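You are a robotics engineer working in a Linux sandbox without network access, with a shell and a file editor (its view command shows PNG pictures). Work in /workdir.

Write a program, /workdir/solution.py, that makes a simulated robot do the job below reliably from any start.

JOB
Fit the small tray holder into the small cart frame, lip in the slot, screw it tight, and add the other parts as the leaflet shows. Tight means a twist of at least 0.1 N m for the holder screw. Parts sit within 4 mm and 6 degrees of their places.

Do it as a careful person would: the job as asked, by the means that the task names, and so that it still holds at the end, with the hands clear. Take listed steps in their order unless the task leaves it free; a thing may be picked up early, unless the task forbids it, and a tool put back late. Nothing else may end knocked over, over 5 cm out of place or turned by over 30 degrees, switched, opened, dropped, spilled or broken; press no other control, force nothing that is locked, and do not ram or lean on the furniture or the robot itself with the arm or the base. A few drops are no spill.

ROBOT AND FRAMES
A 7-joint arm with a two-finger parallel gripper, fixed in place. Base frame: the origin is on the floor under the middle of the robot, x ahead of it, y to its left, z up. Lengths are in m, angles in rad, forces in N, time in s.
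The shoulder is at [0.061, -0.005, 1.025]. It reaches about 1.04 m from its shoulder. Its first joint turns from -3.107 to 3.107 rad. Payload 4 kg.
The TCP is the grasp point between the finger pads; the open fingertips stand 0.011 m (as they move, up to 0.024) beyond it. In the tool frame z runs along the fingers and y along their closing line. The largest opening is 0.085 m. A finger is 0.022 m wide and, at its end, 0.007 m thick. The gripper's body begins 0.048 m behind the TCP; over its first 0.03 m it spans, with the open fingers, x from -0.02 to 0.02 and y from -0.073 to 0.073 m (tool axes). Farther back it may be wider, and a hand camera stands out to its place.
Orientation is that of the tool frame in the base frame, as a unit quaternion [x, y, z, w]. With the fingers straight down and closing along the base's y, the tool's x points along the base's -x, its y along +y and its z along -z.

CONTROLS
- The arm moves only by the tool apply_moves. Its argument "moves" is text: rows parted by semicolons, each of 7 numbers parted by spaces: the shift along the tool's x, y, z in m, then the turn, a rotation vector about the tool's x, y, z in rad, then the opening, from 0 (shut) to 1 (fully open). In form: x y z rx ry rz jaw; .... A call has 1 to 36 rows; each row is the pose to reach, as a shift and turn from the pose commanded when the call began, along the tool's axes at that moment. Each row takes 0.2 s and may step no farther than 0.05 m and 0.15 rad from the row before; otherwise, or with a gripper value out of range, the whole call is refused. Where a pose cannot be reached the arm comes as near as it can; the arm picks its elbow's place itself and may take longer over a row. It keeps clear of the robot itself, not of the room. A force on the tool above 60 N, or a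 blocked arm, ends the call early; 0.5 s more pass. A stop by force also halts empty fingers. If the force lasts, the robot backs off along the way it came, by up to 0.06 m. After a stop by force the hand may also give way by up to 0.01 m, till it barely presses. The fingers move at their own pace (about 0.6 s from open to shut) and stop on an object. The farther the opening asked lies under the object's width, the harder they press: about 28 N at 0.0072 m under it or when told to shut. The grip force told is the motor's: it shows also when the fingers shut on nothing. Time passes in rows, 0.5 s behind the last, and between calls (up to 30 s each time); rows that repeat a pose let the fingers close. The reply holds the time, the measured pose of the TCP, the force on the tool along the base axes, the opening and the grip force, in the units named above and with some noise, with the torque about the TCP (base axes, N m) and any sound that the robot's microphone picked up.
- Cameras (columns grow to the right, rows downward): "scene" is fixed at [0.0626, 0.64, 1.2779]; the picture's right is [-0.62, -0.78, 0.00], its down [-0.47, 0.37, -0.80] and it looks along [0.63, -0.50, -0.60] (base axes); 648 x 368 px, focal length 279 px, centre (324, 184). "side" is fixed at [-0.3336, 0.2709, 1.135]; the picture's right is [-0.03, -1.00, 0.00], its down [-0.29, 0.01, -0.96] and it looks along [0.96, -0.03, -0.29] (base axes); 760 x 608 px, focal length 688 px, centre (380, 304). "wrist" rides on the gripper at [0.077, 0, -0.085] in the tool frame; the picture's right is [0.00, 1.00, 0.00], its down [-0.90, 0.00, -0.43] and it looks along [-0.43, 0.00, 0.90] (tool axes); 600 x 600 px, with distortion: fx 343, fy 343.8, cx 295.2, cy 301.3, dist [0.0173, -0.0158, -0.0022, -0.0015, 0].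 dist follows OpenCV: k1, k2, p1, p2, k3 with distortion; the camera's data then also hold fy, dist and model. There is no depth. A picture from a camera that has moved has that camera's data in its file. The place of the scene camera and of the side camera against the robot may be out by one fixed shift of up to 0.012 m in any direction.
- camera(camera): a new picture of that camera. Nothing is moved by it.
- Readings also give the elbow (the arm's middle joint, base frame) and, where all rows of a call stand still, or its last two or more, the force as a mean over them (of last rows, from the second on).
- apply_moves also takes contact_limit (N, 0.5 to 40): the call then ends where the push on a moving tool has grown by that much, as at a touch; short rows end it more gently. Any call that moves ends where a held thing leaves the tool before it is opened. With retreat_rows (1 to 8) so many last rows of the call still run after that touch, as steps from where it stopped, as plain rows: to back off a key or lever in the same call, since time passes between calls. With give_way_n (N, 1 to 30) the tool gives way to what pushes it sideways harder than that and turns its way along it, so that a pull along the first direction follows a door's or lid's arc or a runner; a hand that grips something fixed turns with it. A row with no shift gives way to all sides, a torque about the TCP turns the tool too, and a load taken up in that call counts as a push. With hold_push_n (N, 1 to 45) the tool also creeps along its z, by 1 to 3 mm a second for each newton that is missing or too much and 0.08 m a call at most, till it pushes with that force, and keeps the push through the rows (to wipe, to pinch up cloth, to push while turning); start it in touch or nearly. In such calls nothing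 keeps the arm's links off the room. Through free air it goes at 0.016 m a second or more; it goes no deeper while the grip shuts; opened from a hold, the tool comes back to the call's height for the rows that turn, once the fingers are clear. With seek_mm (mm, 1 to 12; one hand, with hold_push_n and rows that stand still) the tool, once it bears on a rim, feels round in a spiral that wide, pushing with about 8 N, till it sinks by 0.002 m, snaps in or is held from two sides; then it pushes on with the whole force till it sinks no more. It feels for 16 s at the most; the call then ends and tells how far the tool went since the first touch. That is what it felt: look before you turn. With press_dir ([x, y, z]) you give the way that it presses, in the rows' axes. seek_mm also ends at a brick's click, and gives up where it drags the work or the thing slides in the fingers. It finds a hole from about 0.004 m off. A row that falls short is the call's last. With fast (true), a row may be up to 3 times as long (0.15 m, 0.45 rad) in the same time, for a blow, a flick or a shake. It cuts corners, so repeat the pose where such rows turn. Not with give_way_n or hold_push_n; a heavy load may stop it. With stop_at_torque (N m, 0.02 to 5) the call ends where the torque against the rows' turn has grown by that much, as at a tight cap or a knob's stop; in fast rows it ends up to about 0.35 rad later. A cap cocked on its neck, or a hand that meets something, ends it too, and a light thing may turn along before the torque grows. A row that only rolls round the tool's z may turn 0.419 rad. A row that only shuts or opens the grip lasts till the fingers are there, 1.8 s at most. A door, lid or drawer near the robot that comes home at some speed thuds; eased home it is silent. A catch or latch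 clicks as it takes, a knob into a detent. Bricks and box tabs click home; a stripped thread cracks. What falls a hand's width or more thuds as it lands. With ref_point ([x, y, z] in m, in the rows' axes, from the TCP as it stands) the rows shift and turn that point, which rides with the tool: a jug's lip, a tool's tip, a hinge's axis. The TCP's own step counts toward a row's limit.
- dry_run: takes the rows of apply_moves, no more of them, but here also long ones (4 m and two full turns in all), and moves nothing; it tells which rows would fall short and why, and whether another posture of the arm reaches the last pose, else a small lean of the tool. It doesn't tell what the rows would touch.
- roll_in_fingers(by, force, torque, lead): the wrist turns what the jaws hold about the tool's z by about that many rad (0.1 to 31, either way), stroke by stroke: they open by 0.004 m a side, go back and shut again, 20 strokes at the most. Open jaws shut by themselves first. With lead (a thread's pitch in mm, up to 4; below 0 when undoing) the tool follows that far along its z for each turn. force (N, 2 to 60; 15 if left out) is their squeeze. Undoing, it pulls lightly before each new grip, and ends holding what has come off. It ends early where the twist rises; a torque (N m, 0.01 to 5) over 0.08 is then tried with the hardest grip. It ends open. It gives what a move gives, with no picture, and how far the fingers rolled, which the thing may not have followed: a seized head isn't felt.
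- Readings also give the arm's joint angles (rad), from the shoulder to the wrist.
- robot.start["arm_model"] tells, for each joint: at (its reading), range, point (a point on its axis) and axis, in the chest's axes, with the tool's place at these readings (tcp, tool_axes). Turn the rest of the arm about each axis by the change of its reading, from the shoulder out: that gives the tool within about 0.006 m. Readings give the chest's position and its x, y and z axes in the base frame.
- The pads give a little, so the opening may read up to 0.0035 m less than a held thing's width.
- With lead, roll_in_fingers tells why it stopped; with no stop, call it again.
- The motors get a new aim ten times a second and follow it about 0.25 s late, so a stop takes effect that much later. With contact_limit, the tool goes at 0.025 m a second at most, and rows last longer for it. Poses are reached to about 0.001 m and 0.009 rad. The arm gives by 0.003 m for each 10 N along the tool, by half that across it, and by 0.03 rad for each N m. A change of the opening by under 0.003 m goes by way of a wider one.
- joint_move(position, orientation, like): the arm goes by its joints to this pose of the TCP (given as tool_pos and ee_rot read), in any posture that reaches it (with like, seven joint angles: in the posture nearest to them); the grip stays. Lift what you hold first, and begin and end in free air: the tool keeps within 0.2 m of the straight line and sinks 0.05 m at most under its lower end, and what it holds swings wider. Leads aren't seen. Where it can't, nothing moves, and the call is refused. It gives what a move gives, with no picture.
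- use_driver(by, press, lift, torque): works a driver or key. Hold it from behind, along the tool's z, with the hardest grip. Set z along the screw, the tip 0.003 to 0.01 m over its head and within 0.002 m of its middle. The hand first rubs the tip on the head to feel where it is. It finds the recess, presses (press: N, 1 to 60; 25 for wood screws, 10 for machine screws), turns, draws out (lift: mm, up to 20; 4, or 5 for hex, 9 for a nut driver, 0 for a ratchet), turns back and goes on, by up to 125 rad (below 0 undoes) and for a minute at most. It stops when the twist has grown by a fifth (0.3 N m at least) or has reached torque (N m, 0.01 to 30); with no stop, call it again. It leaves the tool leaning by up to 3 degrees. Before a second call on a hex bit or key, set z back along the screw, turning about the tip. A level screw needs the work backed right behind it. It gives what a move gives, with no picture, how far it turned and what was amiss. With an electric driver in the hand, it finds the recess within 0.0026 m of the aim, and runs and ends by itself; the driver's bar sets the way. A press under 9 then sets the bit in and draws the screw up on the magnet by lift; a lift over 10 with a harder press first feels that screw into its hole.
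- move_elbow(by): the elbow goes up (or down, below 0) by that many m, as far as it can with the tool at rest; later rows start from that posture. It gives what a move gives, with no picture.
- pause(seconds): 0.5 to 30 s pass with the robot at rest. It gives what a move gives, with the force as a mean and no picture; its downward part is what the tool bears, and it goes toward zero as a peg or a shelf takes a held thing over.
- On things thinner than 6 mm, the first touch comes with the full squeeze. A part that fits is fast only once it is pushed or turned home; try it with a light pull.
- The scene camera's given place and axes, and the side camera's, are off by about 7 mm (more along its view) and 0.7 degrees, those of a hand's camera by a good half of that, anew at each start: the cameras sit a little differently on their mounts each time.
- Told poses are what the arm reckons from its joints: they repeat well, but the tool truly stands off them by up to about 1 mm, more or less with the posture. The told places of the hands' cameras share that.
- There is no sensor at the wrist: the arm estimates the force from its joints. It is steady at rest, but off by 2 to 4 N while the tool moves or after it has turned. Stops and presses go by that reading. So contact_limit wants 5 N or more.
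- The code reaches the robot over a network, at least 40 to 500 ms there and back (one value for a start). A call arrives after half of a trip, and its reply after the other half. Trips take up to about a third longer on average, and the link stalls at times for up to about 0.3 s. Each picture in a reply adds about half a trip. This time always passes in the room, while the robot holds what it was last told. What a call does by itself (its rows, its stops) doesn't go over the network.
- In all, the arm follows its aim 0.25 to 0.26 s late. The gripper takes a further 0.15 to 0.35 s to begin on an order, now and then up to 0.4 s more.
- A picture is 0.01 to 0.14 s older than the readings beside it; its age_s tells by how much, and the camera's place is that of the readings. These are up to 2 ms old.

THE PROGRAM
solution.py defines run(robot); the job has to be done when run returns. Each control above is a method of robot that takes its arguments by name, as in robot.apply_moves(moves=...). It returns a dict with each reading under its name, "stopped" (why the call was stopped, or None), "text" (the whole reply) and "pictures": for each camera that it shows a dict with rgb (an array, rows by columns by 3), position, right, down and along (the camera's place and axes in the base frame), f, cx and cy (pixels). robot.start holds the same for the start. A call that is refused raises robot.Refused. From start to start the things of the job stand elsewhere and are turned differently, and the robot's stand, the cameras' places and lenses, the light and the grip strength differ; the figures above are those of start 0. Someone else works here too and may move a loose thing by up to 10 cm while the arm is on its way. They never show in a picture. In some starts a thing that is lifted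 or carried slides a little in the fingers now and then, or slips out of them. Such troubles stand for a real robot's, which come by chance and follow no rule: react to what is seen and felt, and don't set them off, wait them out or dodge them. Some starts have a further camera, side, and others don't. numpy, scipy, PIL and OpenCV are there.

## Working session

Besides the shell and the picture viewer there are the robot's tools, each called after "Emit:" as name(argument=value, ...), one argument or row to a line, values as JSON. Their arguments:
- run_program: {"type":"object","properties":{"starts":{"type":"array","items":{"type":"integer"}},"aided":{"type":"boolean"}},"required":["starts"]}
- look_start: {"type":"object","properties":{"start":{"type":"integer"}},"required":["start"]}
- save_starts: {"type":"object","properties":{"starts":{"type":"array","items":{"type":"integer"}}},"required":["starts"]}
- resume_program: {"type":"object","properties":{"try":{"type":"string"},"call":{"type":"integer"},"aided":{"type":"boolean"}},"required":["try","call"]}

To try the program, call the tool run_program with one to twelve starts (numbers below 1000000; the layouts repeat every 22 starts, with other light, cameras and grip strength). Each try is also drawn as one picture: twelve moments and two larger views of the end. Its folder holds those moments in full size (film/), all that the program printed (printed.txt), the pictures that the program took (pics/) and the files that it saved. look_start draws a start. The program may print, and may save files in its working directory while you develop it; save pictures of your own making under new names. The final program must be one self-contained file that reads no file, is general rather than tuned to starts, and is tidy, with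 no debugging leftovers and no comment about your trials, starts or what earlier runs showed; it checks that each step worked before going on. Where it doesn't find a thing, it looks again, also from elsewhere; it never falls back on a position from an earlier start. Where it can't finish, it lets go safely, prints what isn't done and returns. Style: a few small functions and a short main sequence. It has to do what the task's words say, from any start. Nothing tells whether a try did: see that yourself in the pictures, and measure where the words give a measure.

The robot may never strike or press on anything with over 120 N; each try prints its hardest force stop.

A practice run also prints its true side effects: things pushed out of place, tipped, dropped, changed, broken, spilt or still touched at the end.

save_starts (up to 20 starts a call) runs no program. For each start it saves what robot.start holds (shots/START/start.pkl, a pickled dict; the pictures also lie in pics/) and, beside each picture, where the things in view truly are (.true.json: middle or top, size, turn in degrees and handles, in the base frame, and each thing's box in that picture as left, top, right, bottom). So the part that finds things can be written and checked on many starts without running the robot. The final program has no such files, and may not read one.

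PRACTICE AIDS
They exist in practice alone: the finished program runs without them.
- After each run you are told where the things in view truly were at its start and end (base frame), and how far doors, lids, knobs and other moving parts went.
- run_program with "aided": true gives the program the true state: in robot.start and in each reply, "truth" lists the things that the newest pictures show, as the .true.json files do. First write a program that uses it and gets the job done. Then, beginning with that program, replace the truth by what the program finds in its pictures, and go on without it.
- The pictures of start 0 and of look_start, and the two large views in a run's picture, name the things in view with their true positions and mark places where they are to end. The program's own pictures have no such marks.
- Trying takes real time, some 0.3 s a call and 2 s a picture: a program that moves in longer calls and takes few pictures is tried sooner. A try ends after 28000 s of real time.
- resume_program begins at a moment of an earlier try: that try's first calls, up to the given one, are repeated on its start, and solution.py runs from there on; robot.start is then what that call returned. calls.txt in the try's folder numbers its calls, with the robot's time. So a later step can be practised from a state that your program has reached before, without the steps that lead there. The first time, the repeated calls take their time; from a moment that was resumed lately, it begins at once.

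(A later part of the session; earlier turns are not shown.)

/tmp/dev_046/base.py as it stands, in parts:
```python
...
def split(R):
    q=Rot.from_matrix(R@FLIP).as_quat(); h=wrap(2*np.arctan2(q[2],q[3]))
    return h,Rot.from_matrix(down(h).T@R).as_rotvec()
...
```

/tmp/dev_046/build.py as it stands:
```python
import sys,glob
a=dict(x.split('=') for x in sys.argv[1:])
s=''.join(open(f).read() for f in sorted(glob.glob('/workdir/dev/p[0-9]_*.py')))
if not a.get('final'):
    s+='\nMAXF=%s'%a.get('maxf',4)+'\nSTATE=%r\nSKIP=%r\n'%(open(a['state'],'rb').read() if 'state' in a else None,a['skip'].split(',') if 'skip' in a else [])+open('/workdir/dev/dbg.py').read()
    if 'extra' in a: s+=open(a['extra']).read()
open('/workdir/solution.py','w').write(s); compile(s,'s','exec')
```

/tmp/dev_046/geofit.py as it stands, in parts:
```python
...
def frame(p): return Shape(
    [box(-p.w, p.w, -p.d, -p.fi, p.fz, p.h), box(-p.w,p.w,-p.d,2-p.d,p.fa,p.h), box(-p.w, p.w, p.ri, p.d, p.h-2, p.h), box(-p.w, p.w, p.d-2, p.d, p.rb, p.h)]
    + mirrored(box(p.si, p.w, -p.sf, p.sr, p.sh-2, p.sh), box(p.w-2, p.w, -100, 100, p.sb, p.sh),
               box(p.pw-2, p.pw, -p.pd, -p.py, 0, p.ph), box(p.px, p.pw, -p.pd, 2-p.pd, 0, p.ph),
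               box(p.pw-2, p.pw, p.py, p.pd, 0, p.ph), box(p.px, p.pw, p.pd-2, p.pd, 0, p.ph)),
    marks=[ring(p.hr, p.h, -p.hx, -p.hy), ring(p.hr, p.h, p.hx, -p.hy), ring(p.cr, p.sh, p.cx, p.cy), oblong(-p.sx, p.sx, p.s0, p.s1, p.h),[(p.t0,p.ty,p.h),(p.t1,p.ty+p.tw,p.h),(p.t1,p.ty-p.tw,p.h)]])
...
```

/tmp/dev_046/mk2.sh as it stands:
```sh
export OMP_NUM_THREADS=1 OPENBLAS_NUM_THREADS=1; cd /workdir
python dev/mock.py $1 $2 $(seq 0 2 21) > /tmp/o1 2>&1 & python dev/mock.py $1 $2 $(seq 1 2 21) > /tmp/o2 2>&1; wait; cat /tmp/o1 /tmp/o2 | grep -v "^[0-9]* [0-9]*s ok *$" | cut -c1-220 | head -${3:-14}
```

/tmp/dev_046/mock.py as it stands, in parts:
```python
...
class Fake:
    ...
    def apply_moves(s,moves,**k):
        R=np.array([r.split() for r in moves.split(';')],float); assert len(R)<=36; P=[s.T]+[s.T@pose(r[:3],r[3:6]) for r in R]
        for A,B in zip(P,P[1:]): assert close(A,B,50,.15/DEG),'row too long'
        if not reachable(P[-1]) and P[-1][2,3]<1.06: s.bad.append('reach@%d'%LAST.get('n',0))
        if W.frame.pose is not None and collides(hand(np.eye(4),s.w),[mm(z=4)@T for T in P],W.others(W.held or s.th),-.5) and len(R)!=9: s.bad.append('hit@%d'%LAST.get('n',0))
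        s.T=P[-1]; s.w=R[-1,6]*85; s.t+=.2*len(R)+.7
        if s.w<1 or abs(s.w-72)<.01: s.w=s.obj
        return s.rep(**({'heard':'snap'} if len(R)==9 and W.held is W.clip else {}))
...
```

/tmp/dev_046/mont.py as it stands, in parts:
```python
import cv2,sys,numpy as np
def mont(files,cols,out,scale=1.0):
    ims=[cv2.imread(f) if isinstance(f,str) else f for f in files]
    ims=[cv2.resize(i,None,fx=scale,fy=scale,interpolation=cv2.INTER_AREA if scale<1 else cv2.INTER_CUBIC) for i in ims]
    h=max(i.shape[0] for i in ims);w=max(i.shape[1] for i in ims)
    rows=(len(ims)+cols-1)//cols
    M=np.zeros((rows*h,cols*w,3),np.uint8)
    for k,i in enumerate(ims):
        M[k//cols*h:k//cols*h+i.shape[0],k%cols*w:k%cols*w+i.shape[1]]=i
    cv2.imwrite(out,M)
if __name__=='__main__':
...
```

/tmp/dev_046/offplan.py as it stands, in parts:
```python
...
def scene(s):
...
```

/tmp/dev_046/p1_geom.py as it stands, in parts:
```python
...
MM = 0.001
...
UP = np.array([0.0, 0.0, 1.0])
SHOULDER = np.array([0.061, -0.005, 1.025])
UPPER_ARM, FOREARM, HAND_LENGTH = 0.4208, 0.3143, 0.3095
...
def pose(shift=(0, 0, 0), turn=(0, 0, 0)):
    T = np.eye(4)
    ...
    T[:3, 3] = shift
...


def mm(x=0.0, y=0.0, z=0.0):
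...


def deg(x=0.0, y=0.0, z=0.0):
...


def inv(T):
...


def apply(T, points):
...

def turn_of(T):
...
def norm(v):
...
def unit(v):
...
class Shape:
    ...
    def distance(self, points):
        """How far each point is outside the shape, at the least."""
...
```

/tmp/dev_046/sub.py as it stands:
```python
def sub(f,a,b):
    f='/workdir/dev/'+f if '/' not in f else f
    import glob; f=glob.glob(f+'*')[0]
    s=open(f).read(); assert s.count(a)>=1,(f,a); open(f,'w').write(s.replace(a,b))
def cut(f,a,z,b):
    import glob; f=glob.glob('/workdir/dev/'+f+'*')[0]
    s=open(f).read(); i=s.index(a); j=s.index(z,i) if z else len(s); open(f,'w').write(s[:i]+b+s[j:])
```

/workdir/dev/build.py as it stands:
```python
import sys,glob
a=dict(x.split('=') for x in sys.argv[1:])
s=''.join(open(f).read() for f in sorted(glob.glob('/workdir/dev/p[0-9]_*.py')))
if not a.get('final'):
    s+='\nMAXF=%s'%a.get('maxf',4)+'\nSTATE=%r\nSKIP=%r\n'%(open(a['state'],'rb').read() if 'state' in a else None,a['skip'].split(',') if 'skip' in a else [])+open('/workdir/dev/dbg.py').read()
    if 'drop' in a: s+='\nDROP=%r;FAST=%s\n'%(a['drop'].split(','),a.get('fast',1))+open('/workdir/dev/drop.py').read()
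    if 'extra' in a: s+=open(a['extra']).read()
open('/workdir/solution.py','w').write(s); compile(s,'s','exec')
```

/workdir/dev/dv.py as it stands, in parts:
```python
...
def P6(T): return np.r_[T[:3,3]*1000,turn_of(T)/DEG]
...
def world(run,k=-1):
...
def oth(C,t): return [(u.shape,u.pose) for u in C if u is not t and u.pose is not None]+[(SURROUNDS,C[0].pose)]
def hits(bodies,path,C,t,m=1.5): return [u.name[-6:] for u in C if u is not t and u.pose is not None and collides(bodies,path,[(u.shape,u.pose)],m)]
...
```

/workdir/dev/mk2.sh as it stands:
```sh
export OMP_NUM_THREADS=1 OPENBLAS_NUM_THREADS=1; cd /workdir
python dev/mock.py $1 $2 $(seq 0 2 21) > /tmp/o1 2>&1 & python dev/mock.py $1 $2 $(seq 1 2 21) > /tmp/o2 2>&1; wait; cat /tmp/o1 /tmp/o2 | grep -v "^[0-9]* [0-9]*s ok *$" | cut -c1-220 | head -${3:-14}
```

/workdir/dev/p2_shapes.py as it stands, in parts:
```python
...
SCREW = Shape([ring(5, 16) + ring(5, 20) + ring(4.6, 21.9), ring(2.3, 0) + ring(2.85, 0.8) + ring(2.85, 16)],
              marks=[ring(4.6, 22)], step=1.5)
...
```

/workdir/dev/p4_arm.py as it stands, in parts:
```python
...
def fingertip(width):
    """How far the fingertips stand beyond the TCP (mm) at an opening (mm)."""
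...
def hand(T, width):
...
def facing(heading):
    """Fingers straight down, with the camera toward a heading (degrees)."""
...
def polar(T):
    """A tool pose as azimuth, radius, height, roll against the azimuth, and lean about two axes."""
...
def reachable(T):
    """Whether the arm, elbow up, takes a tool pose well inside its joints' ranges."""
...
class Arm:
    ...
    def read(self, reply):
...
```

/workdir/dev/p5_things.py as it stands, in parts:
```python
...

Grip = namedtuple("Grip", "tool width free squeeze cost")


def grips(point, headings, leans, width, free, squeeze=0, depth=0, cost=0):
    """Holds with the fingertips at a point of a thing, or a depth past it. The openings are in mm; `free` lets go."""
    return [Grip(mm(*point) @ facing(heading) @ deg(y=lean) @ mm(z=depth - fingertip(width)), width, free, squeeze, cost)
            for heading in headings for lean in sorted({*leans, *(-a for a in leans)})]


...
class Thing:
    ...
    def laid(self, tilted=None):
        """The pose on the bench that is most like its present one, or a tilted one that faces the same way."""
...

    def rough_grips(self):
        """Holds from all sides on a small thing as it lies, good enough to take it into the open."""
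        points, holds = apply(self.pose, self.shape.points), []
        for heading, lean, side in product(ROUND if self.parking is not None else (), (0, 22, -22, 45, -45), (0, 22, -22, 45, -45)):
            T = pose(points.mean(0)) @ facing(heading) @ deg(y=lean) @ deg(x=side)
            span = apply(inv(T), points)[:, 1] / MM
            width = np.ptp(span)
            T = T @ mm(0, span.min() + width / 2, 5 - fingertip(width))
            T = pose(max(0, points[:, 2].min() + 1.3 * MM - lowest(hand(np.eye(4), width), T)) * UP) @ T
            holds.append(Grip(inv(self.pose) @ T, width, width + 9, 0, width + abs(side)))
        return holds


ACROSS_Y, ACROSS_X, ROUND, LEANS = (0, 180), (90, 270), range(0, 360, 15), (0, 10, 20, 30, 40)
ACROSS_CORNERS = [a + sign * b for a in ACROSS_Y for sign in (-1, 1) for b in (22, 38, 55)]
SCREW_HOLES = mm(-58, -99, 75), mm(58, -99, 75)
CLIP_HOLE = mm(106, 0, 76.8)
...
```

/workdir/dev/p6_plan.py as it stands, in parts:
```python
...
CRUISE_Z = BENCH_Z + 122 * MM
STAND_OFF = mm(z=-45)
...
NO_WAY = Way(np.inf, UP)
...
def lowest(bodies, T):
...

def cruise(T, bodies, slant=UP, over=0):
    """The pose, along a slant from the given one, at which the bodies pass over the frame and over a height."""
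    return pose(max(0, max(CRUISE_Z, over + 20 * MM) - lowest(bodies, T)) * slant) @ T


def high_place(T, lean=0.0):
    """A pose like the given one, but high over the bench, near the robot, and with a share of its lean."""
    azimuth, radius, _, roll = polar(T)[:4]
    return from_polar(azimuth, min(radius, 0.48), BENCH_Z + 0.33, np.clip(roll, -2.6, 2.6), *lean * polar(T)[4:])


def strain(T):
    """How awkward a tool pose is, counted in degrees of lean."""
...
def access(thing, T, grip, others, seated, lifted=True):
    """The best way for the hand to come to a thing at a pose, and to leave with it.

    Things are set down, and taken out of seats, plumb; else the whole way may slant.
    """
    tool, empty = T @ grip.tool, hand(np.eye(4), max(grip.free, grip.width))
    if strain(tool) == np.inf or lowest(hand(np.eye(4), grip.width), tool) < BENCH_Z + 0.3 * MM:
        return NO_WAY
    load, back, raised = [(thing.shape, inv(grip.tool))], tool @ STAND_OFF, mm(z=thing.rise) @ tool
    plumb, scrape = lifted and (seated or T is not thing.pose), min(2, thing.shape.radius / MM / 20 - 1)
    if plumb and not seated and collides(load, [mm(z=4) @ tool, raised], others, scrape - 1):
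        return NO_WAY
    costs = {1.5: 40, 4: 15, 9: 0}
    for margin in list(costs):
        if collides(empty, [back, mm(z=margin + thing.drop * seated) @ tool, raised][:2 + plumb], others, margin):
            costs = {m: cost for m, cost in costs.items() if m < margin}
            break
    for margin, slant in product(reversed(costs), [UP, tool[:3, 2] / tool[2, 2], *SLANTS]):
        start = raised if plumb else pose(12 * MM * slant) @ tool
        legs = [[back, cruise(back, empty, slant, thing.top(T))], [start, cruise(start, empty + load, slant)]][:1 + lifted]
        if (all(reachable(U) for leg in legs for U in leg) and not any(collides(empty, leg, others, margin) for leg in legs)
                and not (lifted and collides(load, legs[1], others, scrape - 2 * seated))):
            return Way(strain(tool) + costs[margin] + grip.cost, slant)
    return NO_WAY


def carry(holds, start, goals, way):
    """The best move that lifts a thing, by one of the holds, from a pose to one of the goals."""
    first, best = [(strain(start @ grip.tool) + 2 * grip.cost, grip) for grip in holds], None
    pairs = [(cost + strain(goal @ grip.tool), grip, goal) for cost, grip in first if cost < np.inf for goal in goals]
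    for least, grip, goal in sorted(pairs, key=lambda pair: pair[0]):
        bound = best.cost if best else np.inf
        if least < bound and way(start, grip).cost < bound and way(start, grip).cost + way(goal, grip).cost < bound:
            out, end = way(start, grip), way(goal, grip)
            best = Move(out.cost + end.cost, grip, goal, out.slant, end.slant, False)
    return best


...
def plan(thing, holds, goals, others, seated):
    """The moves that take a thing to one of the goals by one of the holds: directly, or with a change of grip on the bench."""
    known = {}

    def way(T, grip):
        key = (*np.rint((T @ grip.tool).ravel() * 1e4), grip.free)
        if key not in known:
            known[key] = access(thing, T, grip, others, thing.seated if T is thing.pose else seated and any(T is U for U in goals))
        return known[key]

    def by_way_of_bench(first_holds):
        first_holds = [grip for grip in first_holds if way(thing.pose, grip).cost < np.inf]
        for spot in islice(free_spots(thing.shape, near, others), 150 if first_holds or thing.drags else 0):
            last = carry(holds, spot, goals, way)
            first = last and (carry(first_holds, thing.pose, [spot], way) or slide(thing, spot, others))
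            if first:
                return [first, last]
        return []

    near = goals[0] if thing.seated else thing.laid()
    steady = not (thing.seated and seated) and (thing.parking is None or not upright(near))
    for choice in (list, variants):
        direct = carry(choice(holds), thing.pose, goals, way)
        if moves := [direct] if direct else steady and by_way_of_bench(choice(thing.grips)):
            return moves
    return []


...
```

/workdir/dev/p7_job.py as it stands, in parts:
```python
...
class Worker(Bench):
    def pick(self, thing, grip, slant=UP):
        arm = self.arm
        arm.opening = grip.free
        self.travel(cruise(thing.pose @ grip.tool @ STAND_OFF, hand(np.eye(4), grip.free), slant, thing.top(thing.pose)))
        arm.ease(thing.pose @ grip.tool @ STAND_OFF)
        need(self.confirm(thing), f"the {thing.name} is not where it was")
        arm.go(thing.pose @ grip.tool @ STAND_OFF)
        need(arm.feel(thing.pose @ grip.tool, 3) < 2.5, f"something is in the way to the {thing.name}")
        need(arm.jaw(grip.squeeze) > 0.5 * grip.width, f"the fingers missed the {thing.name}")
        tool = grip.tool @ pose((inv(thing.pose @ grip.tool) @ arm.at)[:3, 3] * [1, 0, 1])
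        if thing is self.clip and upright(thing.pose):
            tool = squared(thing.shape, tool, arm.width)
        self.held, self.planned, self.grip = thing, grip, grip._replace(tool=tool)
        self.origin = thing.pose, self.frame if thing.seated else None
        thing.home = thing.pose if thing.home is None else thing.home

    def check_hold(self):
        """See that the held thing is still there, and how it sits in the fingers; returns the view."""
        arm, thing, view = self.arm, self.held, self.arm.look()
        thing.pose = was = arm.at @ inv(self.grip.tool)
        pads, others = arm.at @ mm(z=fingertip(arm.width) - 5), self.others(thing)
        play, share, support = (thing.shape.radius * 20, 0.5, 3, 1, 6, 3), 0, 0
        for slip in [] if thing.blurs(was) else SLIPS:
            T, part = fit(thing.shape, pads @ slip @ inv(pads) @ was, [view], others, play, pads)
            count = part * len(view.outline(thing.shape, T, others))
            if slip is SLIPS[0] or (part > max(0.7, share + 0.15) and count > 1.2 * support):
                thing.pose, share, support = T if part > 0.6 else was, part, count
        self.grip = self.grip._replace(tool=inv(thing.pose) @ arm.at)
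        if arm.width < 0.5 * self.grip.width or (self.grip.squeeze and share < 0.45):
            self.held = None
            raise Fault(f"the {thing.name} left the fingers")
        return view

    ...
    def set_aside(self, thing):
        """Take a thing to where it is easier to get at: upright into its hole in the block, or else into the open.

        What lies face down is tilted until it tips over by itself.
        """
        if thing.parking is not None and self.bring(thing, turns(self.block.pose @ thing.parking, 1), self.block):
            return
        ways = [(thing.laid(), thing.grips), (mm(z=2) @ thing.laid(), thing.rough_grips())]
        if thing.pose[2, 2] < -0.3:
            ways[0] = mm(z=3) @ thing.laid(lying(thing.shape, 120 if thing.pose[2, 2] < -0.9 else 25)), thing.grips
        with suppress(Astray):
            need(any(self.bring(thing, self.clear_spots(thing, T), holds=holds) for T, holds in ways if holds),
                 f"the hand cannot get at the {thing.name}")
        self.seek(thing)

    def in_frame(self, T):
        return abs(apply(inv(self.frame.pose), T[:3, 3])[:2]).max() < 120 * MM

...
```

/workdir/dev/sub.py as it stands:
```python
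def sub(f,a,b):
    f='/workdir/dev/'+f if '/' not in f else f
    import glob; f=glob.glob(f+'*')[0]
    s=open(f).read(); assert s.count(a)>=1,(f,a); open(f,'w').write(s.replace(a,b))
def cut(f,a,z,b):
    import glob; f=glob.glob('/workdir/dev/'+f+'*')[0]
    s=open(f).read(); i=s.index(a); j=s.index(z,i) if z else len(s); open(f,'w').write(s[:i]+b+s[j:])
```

```bash
cd /workdir; python dev/build.py maxf=99; python dev/mock.py 16 | head; grep -n "screw" /tmp/mock/log16 | cut -c1-140 | head -12; cat dev/offplan.py | head -30; cat dev/truth.py; ls -d runs/*start16 runs/*start38
```

```text
16 9s ok  ['hit@31', 'hit@32', 'hit@182', 'hit@183'] 
3:  @0 pick first screw [-85.5  39.4   0. ] y-67 t0.0 roll/lean [48.  0. 30.] w 10.6
4:   @3 confirm first screw 0.90 moved [0. 0. 0. 0. 0. 0.] [-85.5  39.4   0. ] y-67 t0.0 
6:   @10 hold first screw w10.6 ['0.90', '0.90', '0.90', '0.90'] [ 0. -0. -0.  0. -0.  0.] 
8:   @12 hold first screw w10.6 ['0.90', '0.90', '0.90', '0.90'] [ 0. -0.  0. -0. -0.  0.] 
11:   @17 confirm first screw 0.90 moved [ 0. -0.  0.  0.  0.  0.] [-303.  100.    4.] y-90 t0.0 
22:== put in the first screw @36 t=64 cpu=2
23:  @36 pick first screw [-303.  100.    4.] y-90 t0.0 roll/lean [-3.  0. 20.] w 10.6
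24:   @39 confirm first screw 0.90 moved [ 0. -0.  0.  0.  0.  0.] [-303.  100.    4.] y-90 t0.0 
26:   @46 hold first screw w10.6 ['0.90', '0.90', '0.90', '0.90'] [-0. -0. -0. -0.  0. -0.] 
28:   @48 hold first screw w10.6 ['0.90', '0.90', '0.90', '0.90'] [ 0.  0.  0. -0.  0.  0.] 
31:   @53 confirm first screw 0.90 moved [ 0. -0.  0.  0.  0.  0.] [-58. -99.  75.] y-90 t0.0 
32:  @54 pick first screw [-58. -99.  75.] y-90 t0.0 roll/lean [7. 0. 0.] w 10.6
exec(open('/workdir/dev/dv.py').read())
FR=pickle.load(open('dev/frames.pkl','rb'))
def scene(s):
    F=FR[s]; F=pose((F[0,3],F[1,3],.74),np.arctan2(F[1,0],F[0,0])*UP); C=catalogue(); C[0].pose=F; C[1].pose=F@mm(-275,100); C[2].pose=F@mm(*{8:(4,208),9:(73,209),10:(3,240),15:(50,237)}.get(s,(0,225)))
    tr=truth_of(s)
    if s==10: tr.append(dict(name='screwdriver',centre=(.528,.497,.755),yaw=-18,tilt=0))
    for th in C[3:]:
        key={'first screw':'r screw','second screw':'r screw','screwdriver':'driver'}.get(th.name,th.name)
        t=next((t for t in tr if key in t['name']),None)
        if not t: continue
        tr.remove(t); T=pose((*t['centre'][:2],.74))@deg(z=t['yaw'])
        if 'holder' in th.name: T=T@mm(0,3.5)
        if 'driver' in th.name: T=T@deg(z=180)@th.rests[0]
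        if 'clip' in th.name and t['centre'][2]<.752: T=T@th.rests[1]
        th.pose=T
    return F,C
if __name__=='__main__':
  for s in map(int,sys.argv[1:]):
    F,C=scene(s); fr,bl,le,ho,tray,cup,foil,dr,st,cl,s1,s2=C; t0=time.time()
    def others(t): return [(SURROUNDS,F)]+[(u.shape,u.pose) for u in C if u is not t and u.pose is not None]
    def bring(t,goals,seated=True,tag=''):
        if t.pose is None: return
        t1=time.time(); P=plan(t,t.grips,goals,others(t),seated) or plan(t,variants(t.grips),goals,others(t),seated); a=t.pose; txt=''
        if not P and t.parking is not None and not tag and not t.seated: bring(t,turns(bl.pose@t.parking,1),tag='V'); return bring(t,goals)
        if not P and tag=='P': print(t.name,'later',end=' '); return
        for m in P:
            txt+='[%s%d/%d c%d]'%('S' if m.slide else '',norm(polar(a@m.grip.tool)[4:])/DEG+.5,norm(polar(m.goal@m.grip.tool)[4:])/DEG+.5,m.cost); a=m.goal
        print(t.name[-5:]+tag,txt or 'NONE!','%.0fs'%(time.time()-t1) if time.time()-t1>3 else '',end=' '); t.pose=P[-1].goal if P else goals[0]; t.seated=seated
    print(s,end=': ')
    for t in (s1,s2,cl,st,cup)*2:
import pickle,glob,numpy as np,os
def run_of(s): return glob.glob('/workdir/runs/01[56]_start%d'%(s%22))[0]
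def truth_of(s):
    d=run_of(s); f=glob.glob(d+'/**/truth.pkl',recursive=True)[0]; out=[]
    for t in pickle.load(open(f,'rb')):
        if not any(t['name']==u['name'] and np.linalg.norm(np.subtract(t['centre'],u['centre']))<.01 for u in out): out.append(t)
    return out
runs/016_start16
runs/024_start38
runs/047_start16
runs/048_start16
```

```bash
cd /workdir; grep -n "pick second screw" /tmp/mock/log16 | cut -c1-140 | head -3; grep -E "match (first|second)|pick (first|second)|FAULT" runs/047_start16/log.txt | cut -c1-140 | head -8;  cat > /tmp/t.py <<'E'
exec(open('/workdir/dev/offplan.py').read().split("if __name")[0])
for s in range(22):
    F,C=scene(s); print(s,[t.name for t in C if t.pose is None],[(apply(inv(F),t.pose[:3,3])*1000).round()[:2].astype(int).tolist() for t in C[-4:] if t.pose is not None])
E
python /tmp/t.py; python - <<'E'
import glob,re,collections
D=collections.defaultdict(list)
for r in sorted(glob.glob('/workdir/runs/0[34]*')):
    try: t=open(r+'/log.txt').read()
    except: continue
    n=int(r.split('start')[-1]); 
    if 'use_driver' in t or 'roll_in' in t: D[n%22].append(r.split('/')[-1][:3]+('' if 'Stopped' not in t and 'CRASH' not in t else 'x'))
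print(sorted(D.items()))
E
```

```text
39:  @65 pick second screw [-160.  200.    0.] y-0 t0.0 roll/lean [-21.  -0.  25.] w 10.6
48:  @83 pick second screw [ 58. -99.  75.] y-0 t0.0 roll/lean [ 5.  0. -0.] w 10.6
   match first screw [-49.  122.4   0. ] y-2 t0.0 0.92/0.38 0 alt [-81.   42.4   0. ] y1 t0.0 0.78/0.37 
   match second screw [-81.   42.4   0. ] y1 t0.0 0.78/0.37 0  
  @39 pick second screw [-81.   42.4   0. ] y1 t0.0 roll/lean [41. -0. 40.] w 10.6
  @53 FAULT the second screw left the fingers 
   match second screw [-366.5   -5.3   34.3] y89 t85.1 0.74/0.38 0 alt [-199.8   55.4  133.7] y87 t75.2 0.71/0.35 TRUE d[ 26.5  93.7 -18.2] 
  @62 pick second screw [-366.5   -5.3   34.3] y89 t85.1 roll/lean [ 99. -34. -45.] w 14.963219708121311
  @69 FAULT the fingers missed the second screw 
   match second screw [-363.8   -5.1   34.3] y100 t82.1 0.88/0.38 0 alt [-217.7 -104.6   -0.2] y178 t77.7 0.99/0.49 TRUE d[ 26.1  93.7 -18.8
0 ['screwdriver'] [[25, -24], [-259, 187], [-78, 189], [21, 80]]
1 [] [[-430, 89], [-37, 68], [-137, -74], [-72, 47]]
2 [] [[50, 33], [-285, 22], [-131, 4], [-149, 33]]
3 [] [[-14, -168], [-40, -48], [-87, 34], [-384, 283]]
4 [] [[-140, -155], [19, -56], [-129, 161], [-406, 74]]
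5 [] [[-106, 164], [12, 153], [65, -5], [-48, 27]]
6 [] [[-323, 186], [-140, 146], [-395, 188], [110, 167]]
7 [] [[52, -33], [-52, -68], [-8, 87], [-445, 178]]
8 ['screwdriver'] [[-419, 170], [-247, 147], [-29, 44], [-77, 30]]
9 [] [[-443, 67], [23, 37], [85, 20], [23, 128]]
10 [] [[-76, 145], [-264, 266], [-41, -150], [-38, 11]]
11 [] [[61, 55], [-316, 55], [11, 64], [-353, 195]]
12 [] [[-157, 12], [4, 139], [-65, -12], [-342, 228]]
13 [] [[-118, 171], [-382, 159], [-37, -27], [-179, 47]]
14 [] [[-67, -18], [-188, 181], [-407, 70], [-99, 177]]
15 [] [[-308, 195], [-51, 34], [-302, 306], [23, 185]]
16 ['screwdriver', 'second screw'] [[-104, -175], [-161, 14], [-86, 39]]
17 [] [[-295, -4], [-80, 170], [-260, 209], [-339, 152]]
18 [] [[17, 52], [-140, -77], [-77, 34], [-316, 37]]
19 [] [[-23, 17], [-352, 180], [-291, 50], [-312, 161]]
20 [] [[44, 45], [-117, -213], [-41, 163], [86, -8]]
21 [] [[77, 23], [-197, 193], [-306, 177], [-336, 244]]
[(0, ['042x']), (1, ['044x']), (2, ['042x', '044x', '046x']), (3, ['044x']), (5, ['044x']), (6, ['044x']), (7, ['044x']), (8, ['044x', '046x']), (9, ['046']), (11, ['046x']), (12, ['046x']), (19, ['042x', '046x']), (21, ['042x'])]
```

```bash
cd /workdir; for r in runs/04[2-6]*; do echo "$(basename $r) $(grep -c '^Stopped' $r/log.txt) $(tail -1 $r/log.txt | cut -c1-130)"; done 2>/dev/null | head -40
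```

```text
042_start0 1 END calls 668 cpu 85 ['@335 the foil insert does not sit as it should', '@361 the foil insert does not sit as it should', '@460 th
042_start10 1 END calls 158 cpu 27 ['@107 the first screw is not where it was', '@116 a pose is out of reach', '@128 a pose is out of reach', '@
042_start14 1 END calls 133 cpu 57 ['@132 the tray holder is not to be seen']
042_start19 1 END calls 764 cpu 101 ['@311 the foil insert does not sit as it should', '@421 the foil insert is not to be seen', '@535 the foil 
042_start2 1 END calls 216 cpu 41 ['@162 the second screw is not where it was', '@174 the second screw is not where it was', '@186 the second s
042_start21 1 END calls 754 cpu 98 ['@315 the grease cup does not sit as it should', '@360 the foil insert does not sit as it should', '@458 the
043_start0 0 END calls 204 cpu 36 []
043_start12 0 END calls 207 cpu 38 ['@142 the foil insert does not sit as it should', '@207 the hand cannot get at the hose clip', 'CRASH']
043_start14 0 END calls 65 cpu 29 ['@45 the strainer is not where it was', '@65 the strainer left the fingers', 'CRASH']
043_start19 0 END calls 130 cpu 58 ['@102 the foil insert is not where it was', '@130 the foil insert does not sit as it should', 'CRASH']
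043_start21 0 END calls 131 cpu 59 ['@61 the tray holder is not where it was', '@131 the foil insert does not sit as it should', 'CRASH']
043_start8 0 END calls 90 cpu 34 ['@82 the hand cannot get at the grease cup', '@90 the hand cannot get at the grease cup', 'CRASH']
044_start1 1 END calls 316 cpu 68 ['@217 the screwdriver does not sit as it should', '@314 the screwdriver is not to be seen']
044_start2 1 END calls 376 cpu 75 ['@93 the tray holder is not where it was', '@272 the screwdriver does not sit as it should', '@375 the screw
044_start3 0 END calls 256 cpu 37 ['@226 the screwdriver does not sit as it should', '@235 the screwdriver is not where it was', '@246 the scre
044_start4 1 END calls 164 cpu 122 ['@57 the hose clip does not sit as it should', '@163 the hose clip is not to be seen']
044_start5 1 END calls 320 cpu 65 ['@217 the screwdriver does not sit as it should', '@318 the screwdriver is not to be seen']
044_start6 1 END calls 274 cpu 57 ['@180 stopped in row 7: the held thing left the tool; the commande', '@181 the screwdriver left the fingers'
044_start7 1 END calls 349 cpu 79 ['@63 the fingers missed the strainer', '@240 the screwdriver does not sit as it should', '@347 the screwdriv
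044_start8 1 END calls 333 cpu 69 ['@231 the screwdriver does not sit as it should', '@331 the screwdriver is not to be seen']
045_start11 0 END calls 48 cpu 28 ['CRASH']
045_start12 0 END calls 49 cpu 28 ['CRASH']
045_start15 0 END calls 49 cpu 26 ['CRASH']
045_start19 0 END calls 47 cpu 27 ['CRASH']
045_start2 0 END calls 47 cpu 28 ['CRASH']
045_start4 0 END calls 47 cpu 27 ['CRASH']
045_start8 0 END calls 48 cpu 29 ['CRASH']
045_start9 0 END calls 49 cpu 28 ['CRASH']
046_start11 0 END calls 170 cpu 74 ['@139 stopped in row 7: the held thing left the tool; the commande', '@140 the second screw left the fingers
046_start12 0 END calls 470 cpu 188 ['@285 the grease cup is not where it was', '@413 the hose clip does not sit as it should', '@433 the hand c
046_start15 1 END calls 157 cpu 141 ['@54 the hose clip left the fingers', '@156 the hose clip is not to be seen']
046_start19 1 END calls 340 cpu 64 ['@226 a pose is out of reach', '@339 the screwdriver is not to be seen']
046_start2 1 END calls 435 cpu 56 ['@334 the foil insert does not sit as it should', '@434 the foil insert is not to be seen']
046_start4 0 END calls 64 cpu 88 ['@42 the hose clip is not where it was', '@50 the hand cannot get at the hose clip', '@57 the hand cannot get
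046_start8 1 END calls 573 cpu 166 ['@427 the hose clip does not go down into its place', '@473 the hose clip does not sit as it should', '@571
046_start9 0 END calls 366 cpu 46 ['@86 the tray holder is not where it was']
```

```bash
cd /workdir; grep " F \[" runs/04[78]_start16/log.txt; cat > /tmp/t.py <<'E'
exec(open('/workdir/dev/dv.py').read())
from scipy.optimize import minimize
C=world('048_start16',0); F=C[0].pose; th=C[-2]; O=oth(C,th); print(P6(inv(F)@th.pose), apply(inv(F),SHOULDER))
def tool(p): return pose(th.pose[:3,3]-F[:3,3])@F@mm(0,p[0],p[1])@facing(p[2])@deg(y=p[3])@deg(x=p[4])@mm(z=-fingertip(12))
def clear(T):
    return min(min(s.distance(apply(inv(U)@V,h.points)).min(), h.distance(apply(inv(V)@U,s.points)).min()) for h,V in hand(T,20) for s,U in O[:3])*1000
def span(T): return norm(T[:3,3]-HAND_LENGTH*T[:3,2]-SHOULDER)*1000
for head in (90,-90):
  for side in (0,20,30,38):
    for lean in (0,2,4):
        for sh in (11,13):
            s=np.sign(head); T=tool([sh,14,head,-s*lean,s*side]); print((head,side,lean,sh),'c%.1f s%.0f'%(clear(T),span(T)),end=' | ')
    print()
E
python /tmp/t.py
```

```text
runs/047_start16/log.txt: F [ 581.6 -308.   740.    -0.    -0.  -135. ] M [-4.6  5.2  0.9  0.1 -0.2  0.2]
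runs/048_start16/log.txt: F [ 581.6 -307.8  740.    -0.    -0.  -135. ] M [-4.8  5.2  1.   0.1 -0.2  0.2]
[-49.42 122.22   0.     0.     0.    -1.42] [ 0.15 -0.58  0.29]
(90, 0, 0, 11) c-5.1 s746 | (90, 0, 0, 13) c-6.9 s748 | (90, 0, 2, 11) c-9.8 s758 | (90, 0, 2, 13) c-11.6 s760 | (90, 0, 4, 11) c-14.5 s769 | (90, 0, 4, 13) c-16.3 s771 | 
(90, 20, 0, 11) c-12.5 s722 | (90, 20, 0, 13) c-14.3 s724 | (90, 20, 2, 11) c-16.8 s733 | (90, 20, 2, 13) c-18.6 s735 | (90, 20, 4, 11) c-21.1 s744 | (90, 20, 4, 13) c-22.9 s746 | 
(90, 30, 0, 11) c-17.9 s717 | (90, 30, 0, 13) c-19.7 s719 | (90, 30, 2, 11) c-22.0 s727 | (90, 30, 2, 13) c-23.7 s729 | (90, 30, 4, 11) c-25.9 s737 | (90, 30, 4, 13) c-27.7 s739 | 
(90, 38, 0, 11) c-23.0 s715 | (90, 38, 0, 13) c-24.8 s717 | (90, 38, 2, 11) c-26.7 s725 | (90, 38, 2, 13) c-28.5 s727 | (90, 38, 4, 11) c-30.3 s734 | (90, 38, 4, 13) c-32.1 s736 | 
(-90, 0, 0, 11) c-1.8 s746 | (-90, 0, 0, 13) c0.2 s748 | (-90, 0, 2, 11) c-0.2 s758 | (-90, 0, 2, 13) c1.8 s760 | (-90, 0, 4, 11) c1.3 s769 | (-90, 0, 4, 13) c3.3 s771 | 
(-90, 20, 0, 11) c-1.8 s722 | (-90, 20, 0, 13) c0.2 s724 | (-90, 20, 2, 11) c-0.7 s733 | (-90, 20, 2, 13) c1.3 s735 | (-90, 20, 4, 11) c0.5 s744 | (-90, 20, 4, 13) c2.5 s746 | 
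(-90, 30, 0, 11) c-1.8 s717 | (-90, 30, 0, 13) c0.2 s719 | (-90, 30, 2, 11) c-0.9 s727 | (-90, 30, 2, 13) c1.1 s729 | (-90, 30, 4, 11) c-0.1 s737 | (-90, 30, 4, 13) c1.9 s739 | 
(-90, 38, 0, 11) c-7.0 s715 | (-90, 38, 0, 13) c-6.6 s717 | (-90, 38, 2, 11) c-6.0 s725 | (-90, 38, 2, 13) c-6.0 s727 | (-90, 38, 4, 11) c-5.4 s734 | (-90, 38, 4, 13) c-4.3 s736 | 
```

```bash
cd /workdir; cat > /tmp/e.py <<'E'
exec(open('/workdir/dev/sub.py').read())
sub('p5','Grip = namedtuple("Grip", "tool width free squeeze cost")','Grip = namedtuple("Grip", "tool width free squeeze cost margin", defaults=[1.5])')
cut('p5','    def rough_grips(self):','\n\nACROSS_Y, ACROSS_X','''    def rough_grips(self, axes, headings, leans, sides, shifts, margin):
        """Holds on a small thing as it lies, good enough to take it into the open. The hand may lean sideways too."""
        points, holds = apply(self.pose, self.shape.points), []
        middle = pose(points.mean(0), turn_of(axes))
        for heading, lean, side, shift in product(headings, *map(either_way, (leans, sides, shifts))):
            corner = 11 * np.sign(lean)
            T = middle @ facing(heading) @ mm(shift + lean / 45 * 11 - corner, 0, 5) @ deg(y=lean) @ deg(x=side) @ mm(corner)
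            span = apply(inv(T), points)[:, 1] / MM
            width = np.ptp(span)
            T = T @ mm(0, span.min() + width / 2, -fingertip(width))
            T = pose(max(0, points[:, 2].min() + 1.3 * MM - lowest(hand(np.eye(4), width + 9), T)) * UP) @ T
            x, _, z = apply(inv(T), points).T / MM
            covered = np.mean((abs(x) < 11) & (z < fingertip(width) - 1))
            if covered > 0.2:
                holds.append(Grip(inv(self.pose) @ T, width, width + 9, 0, 2 * width + abs(side) + 200 * (1 - covered), margin))
        return holds
''')
sub('p5','''def grips(point''','''def either_way(values):
    return sorted({*values, *(-value for value in values)})


def grips(point''')
sub('p5',"for lean in sorted({*leans, *(-a for a in leans)})]","for lean in either_way(leans)]")
sub('p5','''SCREW_HOLES =''','''FROM_ALL_SIDES = ROUND, (0, 22, 45), (0, 22, 45), [0], 1.5
ALONG_A_WALL = ACROSS_X + ACROSS_Y, (0, 1.5, 3, 6, 12), (0, 15, 30), (6, 9, 11, 12), 0
SCREW_HOLES =''')
sub('p6',"costs = {1.5: 40,","costs = {grip.margin: 40,")
cut('p6','def cruise(','\n\ndef high_place','''def cruise(T, bodies, slant=UP, over=0):
    """The pose, along a slant from the given one, at which the bodies pass over the frame and over a height.

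    It leans a little toward the robot if that brings it within reach.
    """
    T = pose(max(0, max(CRUISE_Z, over + 20 * MM) - lowest(bodies, T)) * slant) @ T
    inward = unit(np.cross(T[:3, 3] - SHOULDER, UP)) @ T[:3, :3]
    return next(filter(reachable, (T @ deg(*inward * lean) for lean in (0, 2, 4))), T)
''')
cut('p7','        ways = [(thing.laid(), thing.grips)','        if thing.pose[2, 2] < -0.3','''        ways = [(thing.laid(), thing.grips)]
        if thing.parking is not None:
            ways += [(mm(z=2) @ thing.laid(), thing.rough_grips(self.frame.pose, *kind)) for kind in (FROM_ALL_SIDES, ALONG_A_WALL)]
''')
sub('p7',"> 0.5 * grip.width","> min(0.5 * grip.width, 4)")
sub('p7',"< 0.5 * self.grip.width","< min(0.5 * self.grip.width, 4)")
sub('/workdir/dev/offplan.py',"    return F,C","    if s==16: C[-1].pose=F@mm(-49.2,122.3); C[2].pose=F@mm(-68,175)@deg(z=-3); C[-2].pose=F@mm(-81,42.5)\n    return F,C")
E
python /tmp/e.py; python dev/build.py maxf=99; time python dev/mock.py 16 | head; grep -E "pick|over|FAULT" /tmp/mock/log16 | cut -c1-140 | sed -n 6,16p
```

```text
16 484s ['Stopped: the hand cannot get at the second screw. Not done: '] ['@65 the hand cannot get at the second screw'] ['hit@31', 'hit@32'] [-49.2 122.3   0. ] y-0 t0.0 
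  @46 over [-58. -99.  75.] y-30 t0.0 roll/lean [ 7.  0. 20.]
  @54 pick first screw [-58. -99.  75.] y-30 t0.0 roll/lean [7. 0. 0.] w 10.6
  @65 FAULT the hand cannot get at the second screw 
  @65 FAULT the hand cannot get at the second screw 
  @65 FAULT the hand cannot get at the second screw 
  @65 FAULT the hand cannot get at the second screw 
  @65 FAULT the hand cannot get at the second screw 
  @65 FAULT the hand cannot get at the second screw 
real	8m4.728s
user	8m1.021s
sys	0m0.352s
```

```bash
cd /workdir; cat > /tmp/t.py <<'E'
exec(open('/workdir/dev/offplan.py').read().split("if __name")[0])
F,C=scene(16); th=C[-1]; C[3].pose=F@mm(z=47); O=oth(C,th); t0=time.time()
def span(T): return norm(T[:3,3]-HAND_LENGTH*T[:3,2]-SHOULDER)*1000
for side in (-15,-22,-30):
  for lean in (0,1.5,3):
    for sh in (-11,-12,-13):
        H=th.rough_grips(F,[270],[abs(lean)],[abs(side)],[abs(sh)],0)
        for g in H:
            T=th.pose@g.tool; U=inv(F)@T
            if U[1,3]<.125 or U[0,2]>0 or U[1,2]>1e-4: continue
            e=hand(np.eye(4),g.free)
            print(side,lean,sh,'w%.0f c%.0f s%.0f'%(g.width,g.cost,span(T)),reachable(T),'%.2f'%polar(T)[3],hits(e,[T@STAND_OFF,T],C,th,0),access(th,th.pose,g,O,False).cost)
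print(time.time()-t0)
E
python /tmp/t.py
```

```text
-15 0 -11 w13 c171 s730 False 2.88 ['frame', 'holder'] inf
-15 0 -12 w13 c186 s731 False 2.88 ['frame', 'holder'] inf
-15 0 -13 w13 c198 s732 False 2.88 ['holder'] inf
-15 1.5 -11 w13 c173 s738 False 2.88 ['frame'] inf
-15 1.5 -12 w13 c185 s739 False 2.88 ['frame'] inf
-15 1.5 -13 w13 c198 s740 False 2.88 [] inf
-15 3 -11 w13 c175 s746 False 2.88 ['frame'] inf
-15 3 -12 w13 c185 s747 False 2.88 [] inf
-15 3 -13 w13 c198 s748 False 2.88 [] inf
-22 0 -11 w15 c184 s725 False 2.89 ['frame', 'holder'] inf
-22 0 -12 w15 c199 s726 False 2.89 ['frame', 'holder'] inf
-22 0 -13 w15 c210 s727 False 2.89 ['holder'] inf
-22 1.5 -11 w15 c187 s732 False 2.88 ['frame', 'holder'] inf
-22 1.5 -12 w15 c199 s733 False 2.88 ['frame', 'holder'] inf
-22 1.5 -13 w15 c211 s734 False 2.88 ['holder'] inf
-22 3 -11 w15 c187 s740 False 2.88 ['frame', 'holder'] inf
-22 3 -12 w15 c197 s741 False 2.88 ['holder'] inf
-22 3 -13 w15 c209 s742 False 2.88 ['holder'] inf
-30 0 -11 w17 c205 s721 False 2.89 ['frame', 'holder'] inf
-30 0 -12 w17 c217 s722 False 2.89 ['frame', 'holder'] inf
-30 1.5 -11 w17 c206 s728 False 2.88 ['frame', 'holder'] inf
-30 1.5 -12 w17 c216 s729 False 2.88 ['frame', 'holder'] inf
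-30 3 -11 w17 c207 s736 False 2.88 ['frame', 'holder'] inf
-30 3 -12 w17 c216 s737 False 2.88 ['frame', 'holder'] inf
0.12135481834411621
```

```bash
cd /workdir; cat > /tmp/e.py <<'E'
exec(open('/workdir/dev/sub.py').read())
sub('p5',"(0, 1.5, 3, 6, 12), (0, 15, 30), (6, 9, 11, 12), 0","(0, 3, 6, 12), (0, 14, 28), (6, 9, 11, 13), 0")
sub('p5',"covered > 0.2","covered > 0.15")
sub('p7',".max() < 120 * MM",".max() < 126 * MM")
sub('p6','''        direct = carry(choice(holds), thing.pose, goals, way)''','''        direct = carry(choice(holds), thing.pose, goals, way)''')
cut('p6','    first, best = [(strain','    for least, grip, goal','''    first, best = [(strain(start @ grip.tool) + 2 * grip.cost, grip) for grip in holds], None
    pairs = [(cost + strain(goal @ grip.tool), grip, goal) for cost, grip in first
             if cost < np.inf and (len(goals) < 20 or way(start, grip) is not NO_WAY) for goal in goals]
''')
E
python /tmp/e.py; python dev/build.py maxf=2; time timeout 300 python dev/mock.py 16 | head; grep -E "pick|over|FAULT" /tmp/mock/log16 | cut -c1-140 | sed -n 1,10p
```

```text
16 48s ['Stopped: the hand cannot get at the second screw. Not done: '] ['@18 the hand cannot get at the second screw']  [-49.2 122.3   0. ] y-0 t0.0 
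  @0 pick first screw [-81.   42.5   0. ] y-0 t0.0 roll/lean [41.  0. 40.] w 10.6
  @10 over [-303.  100.    4.] y-30 t0.0 roll/lean [-3.  0. 40.]
  @18 FAULT the hand cannot get at the second screw 
  @18 FAULT the hand cannot get at the second screw 
  @18 FAULT the hand cannot get at the second screw 
  @18 FAULT the hand cannot get at the second screw 
  @18 FAULT the hand cannot get at the second screw 
  @18 FAULT the hand cannot get at the second screw 
real	0m49.147s
user	0m48.644s
sys	0m0.104s
```

```bash
cd /workdir; cat > /tmp/t.py <<'E'
exec(open('/workdir/dev/offplan.py').read().split("if __name")[0])
F,C=scene(16); th=C[-1]; O=oth(C,th); t0=time.time()
def span(T): return norm(T[:3,3]-HAND_LENGTH*T[:3,2]-SHOULDER)*1000
for side in (22,25,28):
        H=th.rough_grips(F,[270],[0],[abs(side)],[13],0)
        for g in H:
            T=th.pose@g.tool; U=inv(F)@T
            if U[1,3]<.125 or U[0,2]>0 or U[1,2]>1e-4: continue
            e=hand(np.eye(4),g.free); b=T@STAND_OFF; sl=T[:3,2]/T[2,2]; c=cruise(b,e,sl); st=pose(12*MM*sl)@T; L=[(SCREW,inv(g.tool))]; c2=cruise(st,e+L,sl)
            print(side,'w%.0f c%.0f'%(g.width,g.cost),[round(span(x)) for x in (T,b,c,c2)],reachable(T),hits(e,[b,T],C,th,0),hits(e,[b,c],C,th,0),hits(e,[st,c2],C,th,0),hits(L,[st,c2],C,th,-.4),access(th,th.pose,g,O,False).cost, apply(inv(F)@T,[0,0,.024])*1000)
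E
python /tmp/t.py
```

```text
22 w15 c210 [727, 728, 739, 739] False [] [] [] [] inf [-51.34 135.3    8.9 ]
25 w16 c216 [725, 727, 737, 738] False [] [] [] [] inf [-51.46 135.3    9.99]
28 w16 c223 [724, 725, 736, 737] False ['frame'] [] [] [] inf [-51.55 135.3   10.92]
```

```bash
cd /workdir; python dev/build.py maxf=1; time sh dev/mk2.sh
```

```text
0 15s ok  ['hit@238', 'hit@239'] 
2 22s ok  ['hit@253', 'hit@254'] 
4 15s ok  ['hit@240', 'hit@241'] 
6 15s ok  ['hit@220', 'hit@221'] 
8 23s ok  ['hit@235', 'hit@236'] 
10 14s ok  ['hit@184', 'hit@185'] 
12 17s ok  ['hit@239', 'hit@240'] 
14 12s ok  ['hit@182', 'hit@183'] 
16 50s ['Stopped: the hand cannot get at the second screw. Not done: '] ['@18 the hand cannot get at the second screw']  [-49.2 122.3   0. ] y-0 t0.0 
18 19s ok  ['hit@238', 'hit@239'] 
20 17s ok  ['hit@252', 'hit@253'] 
1 16s ok  ['hit@240', 'hit@241'] 
3 18s ok  ['hit@240', 'hit@241'] 
5 18s ok  ['hit@63', 'hit@64', 'hit@252', 'hit@253'] 
real	3m40.494s
user	6m22.438s
sys	0m5.614s
```

```bash
cd /workdir; grep -E "^==|@23[0-9]" /tmp/mock/log0 | cut -c1-120 | tail -12; cat /tmp/o2 | cut -c1-100 | tail -8
```

```text
== put in the first screw @54 t=98 cpu=6
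== put in the second screw @83 t=141 cpu=7
== tighten the screws @112 t=184 cpu=9
== put the screwdriver back @185 t=322 cpu=10
== hang in the cup @225 t=406 cpu=12
   @235 hold grease cup w56.0 ['0.90', '0.90', '0.90', '0.90'] [-0. -0.  0.  0.  0.  0.] 
  @235 over [ 0.   0.  20.2] y180 t0.0 roll/lean [-78.   0.  -0.]
   @237 hold grease cup w56.0 ['0.90', '0.90', '0.90', '0.90'] [-0. -0.  0.  0. -0.  0.] 
== lay in the foil insert @243 t=441 cpu=12
== lay on the drip tray @261 t=473 cpu=13
== put in the strainer @282 t=511 cpu=14
== push in the hose clip @300 t=541 cpu=15
7 29s ok  ['reach@152', 'reach@158', 'hit@263', 'hit@264'] 
9 16s ok  ['hit@200', 'hit@201'] 
11 14s ok  ['hit@200', 'hit@201'] 
13 12s ok  ['hit@182', 'hit@183'] 
15 10s ok  ['hit@196', 'hit@197'] 
17 13s ok  ['hit@198', 'hit@199'] 
19 14s ok  ['hit@220', 'hit@221'] 
21 13s ok  ['hit@220', 'hit@221'] 
```

```bash
cd /workdir; sed -i 's/and len(R)!=9:/and len(R)!=9 and s.w not in(56,75) and abs(s.w-56)>.1:/' dev/mock.py; python dev/build.py maxf=6; python dev/mock.py 13 | head
```

```text
13 11s ok   
```

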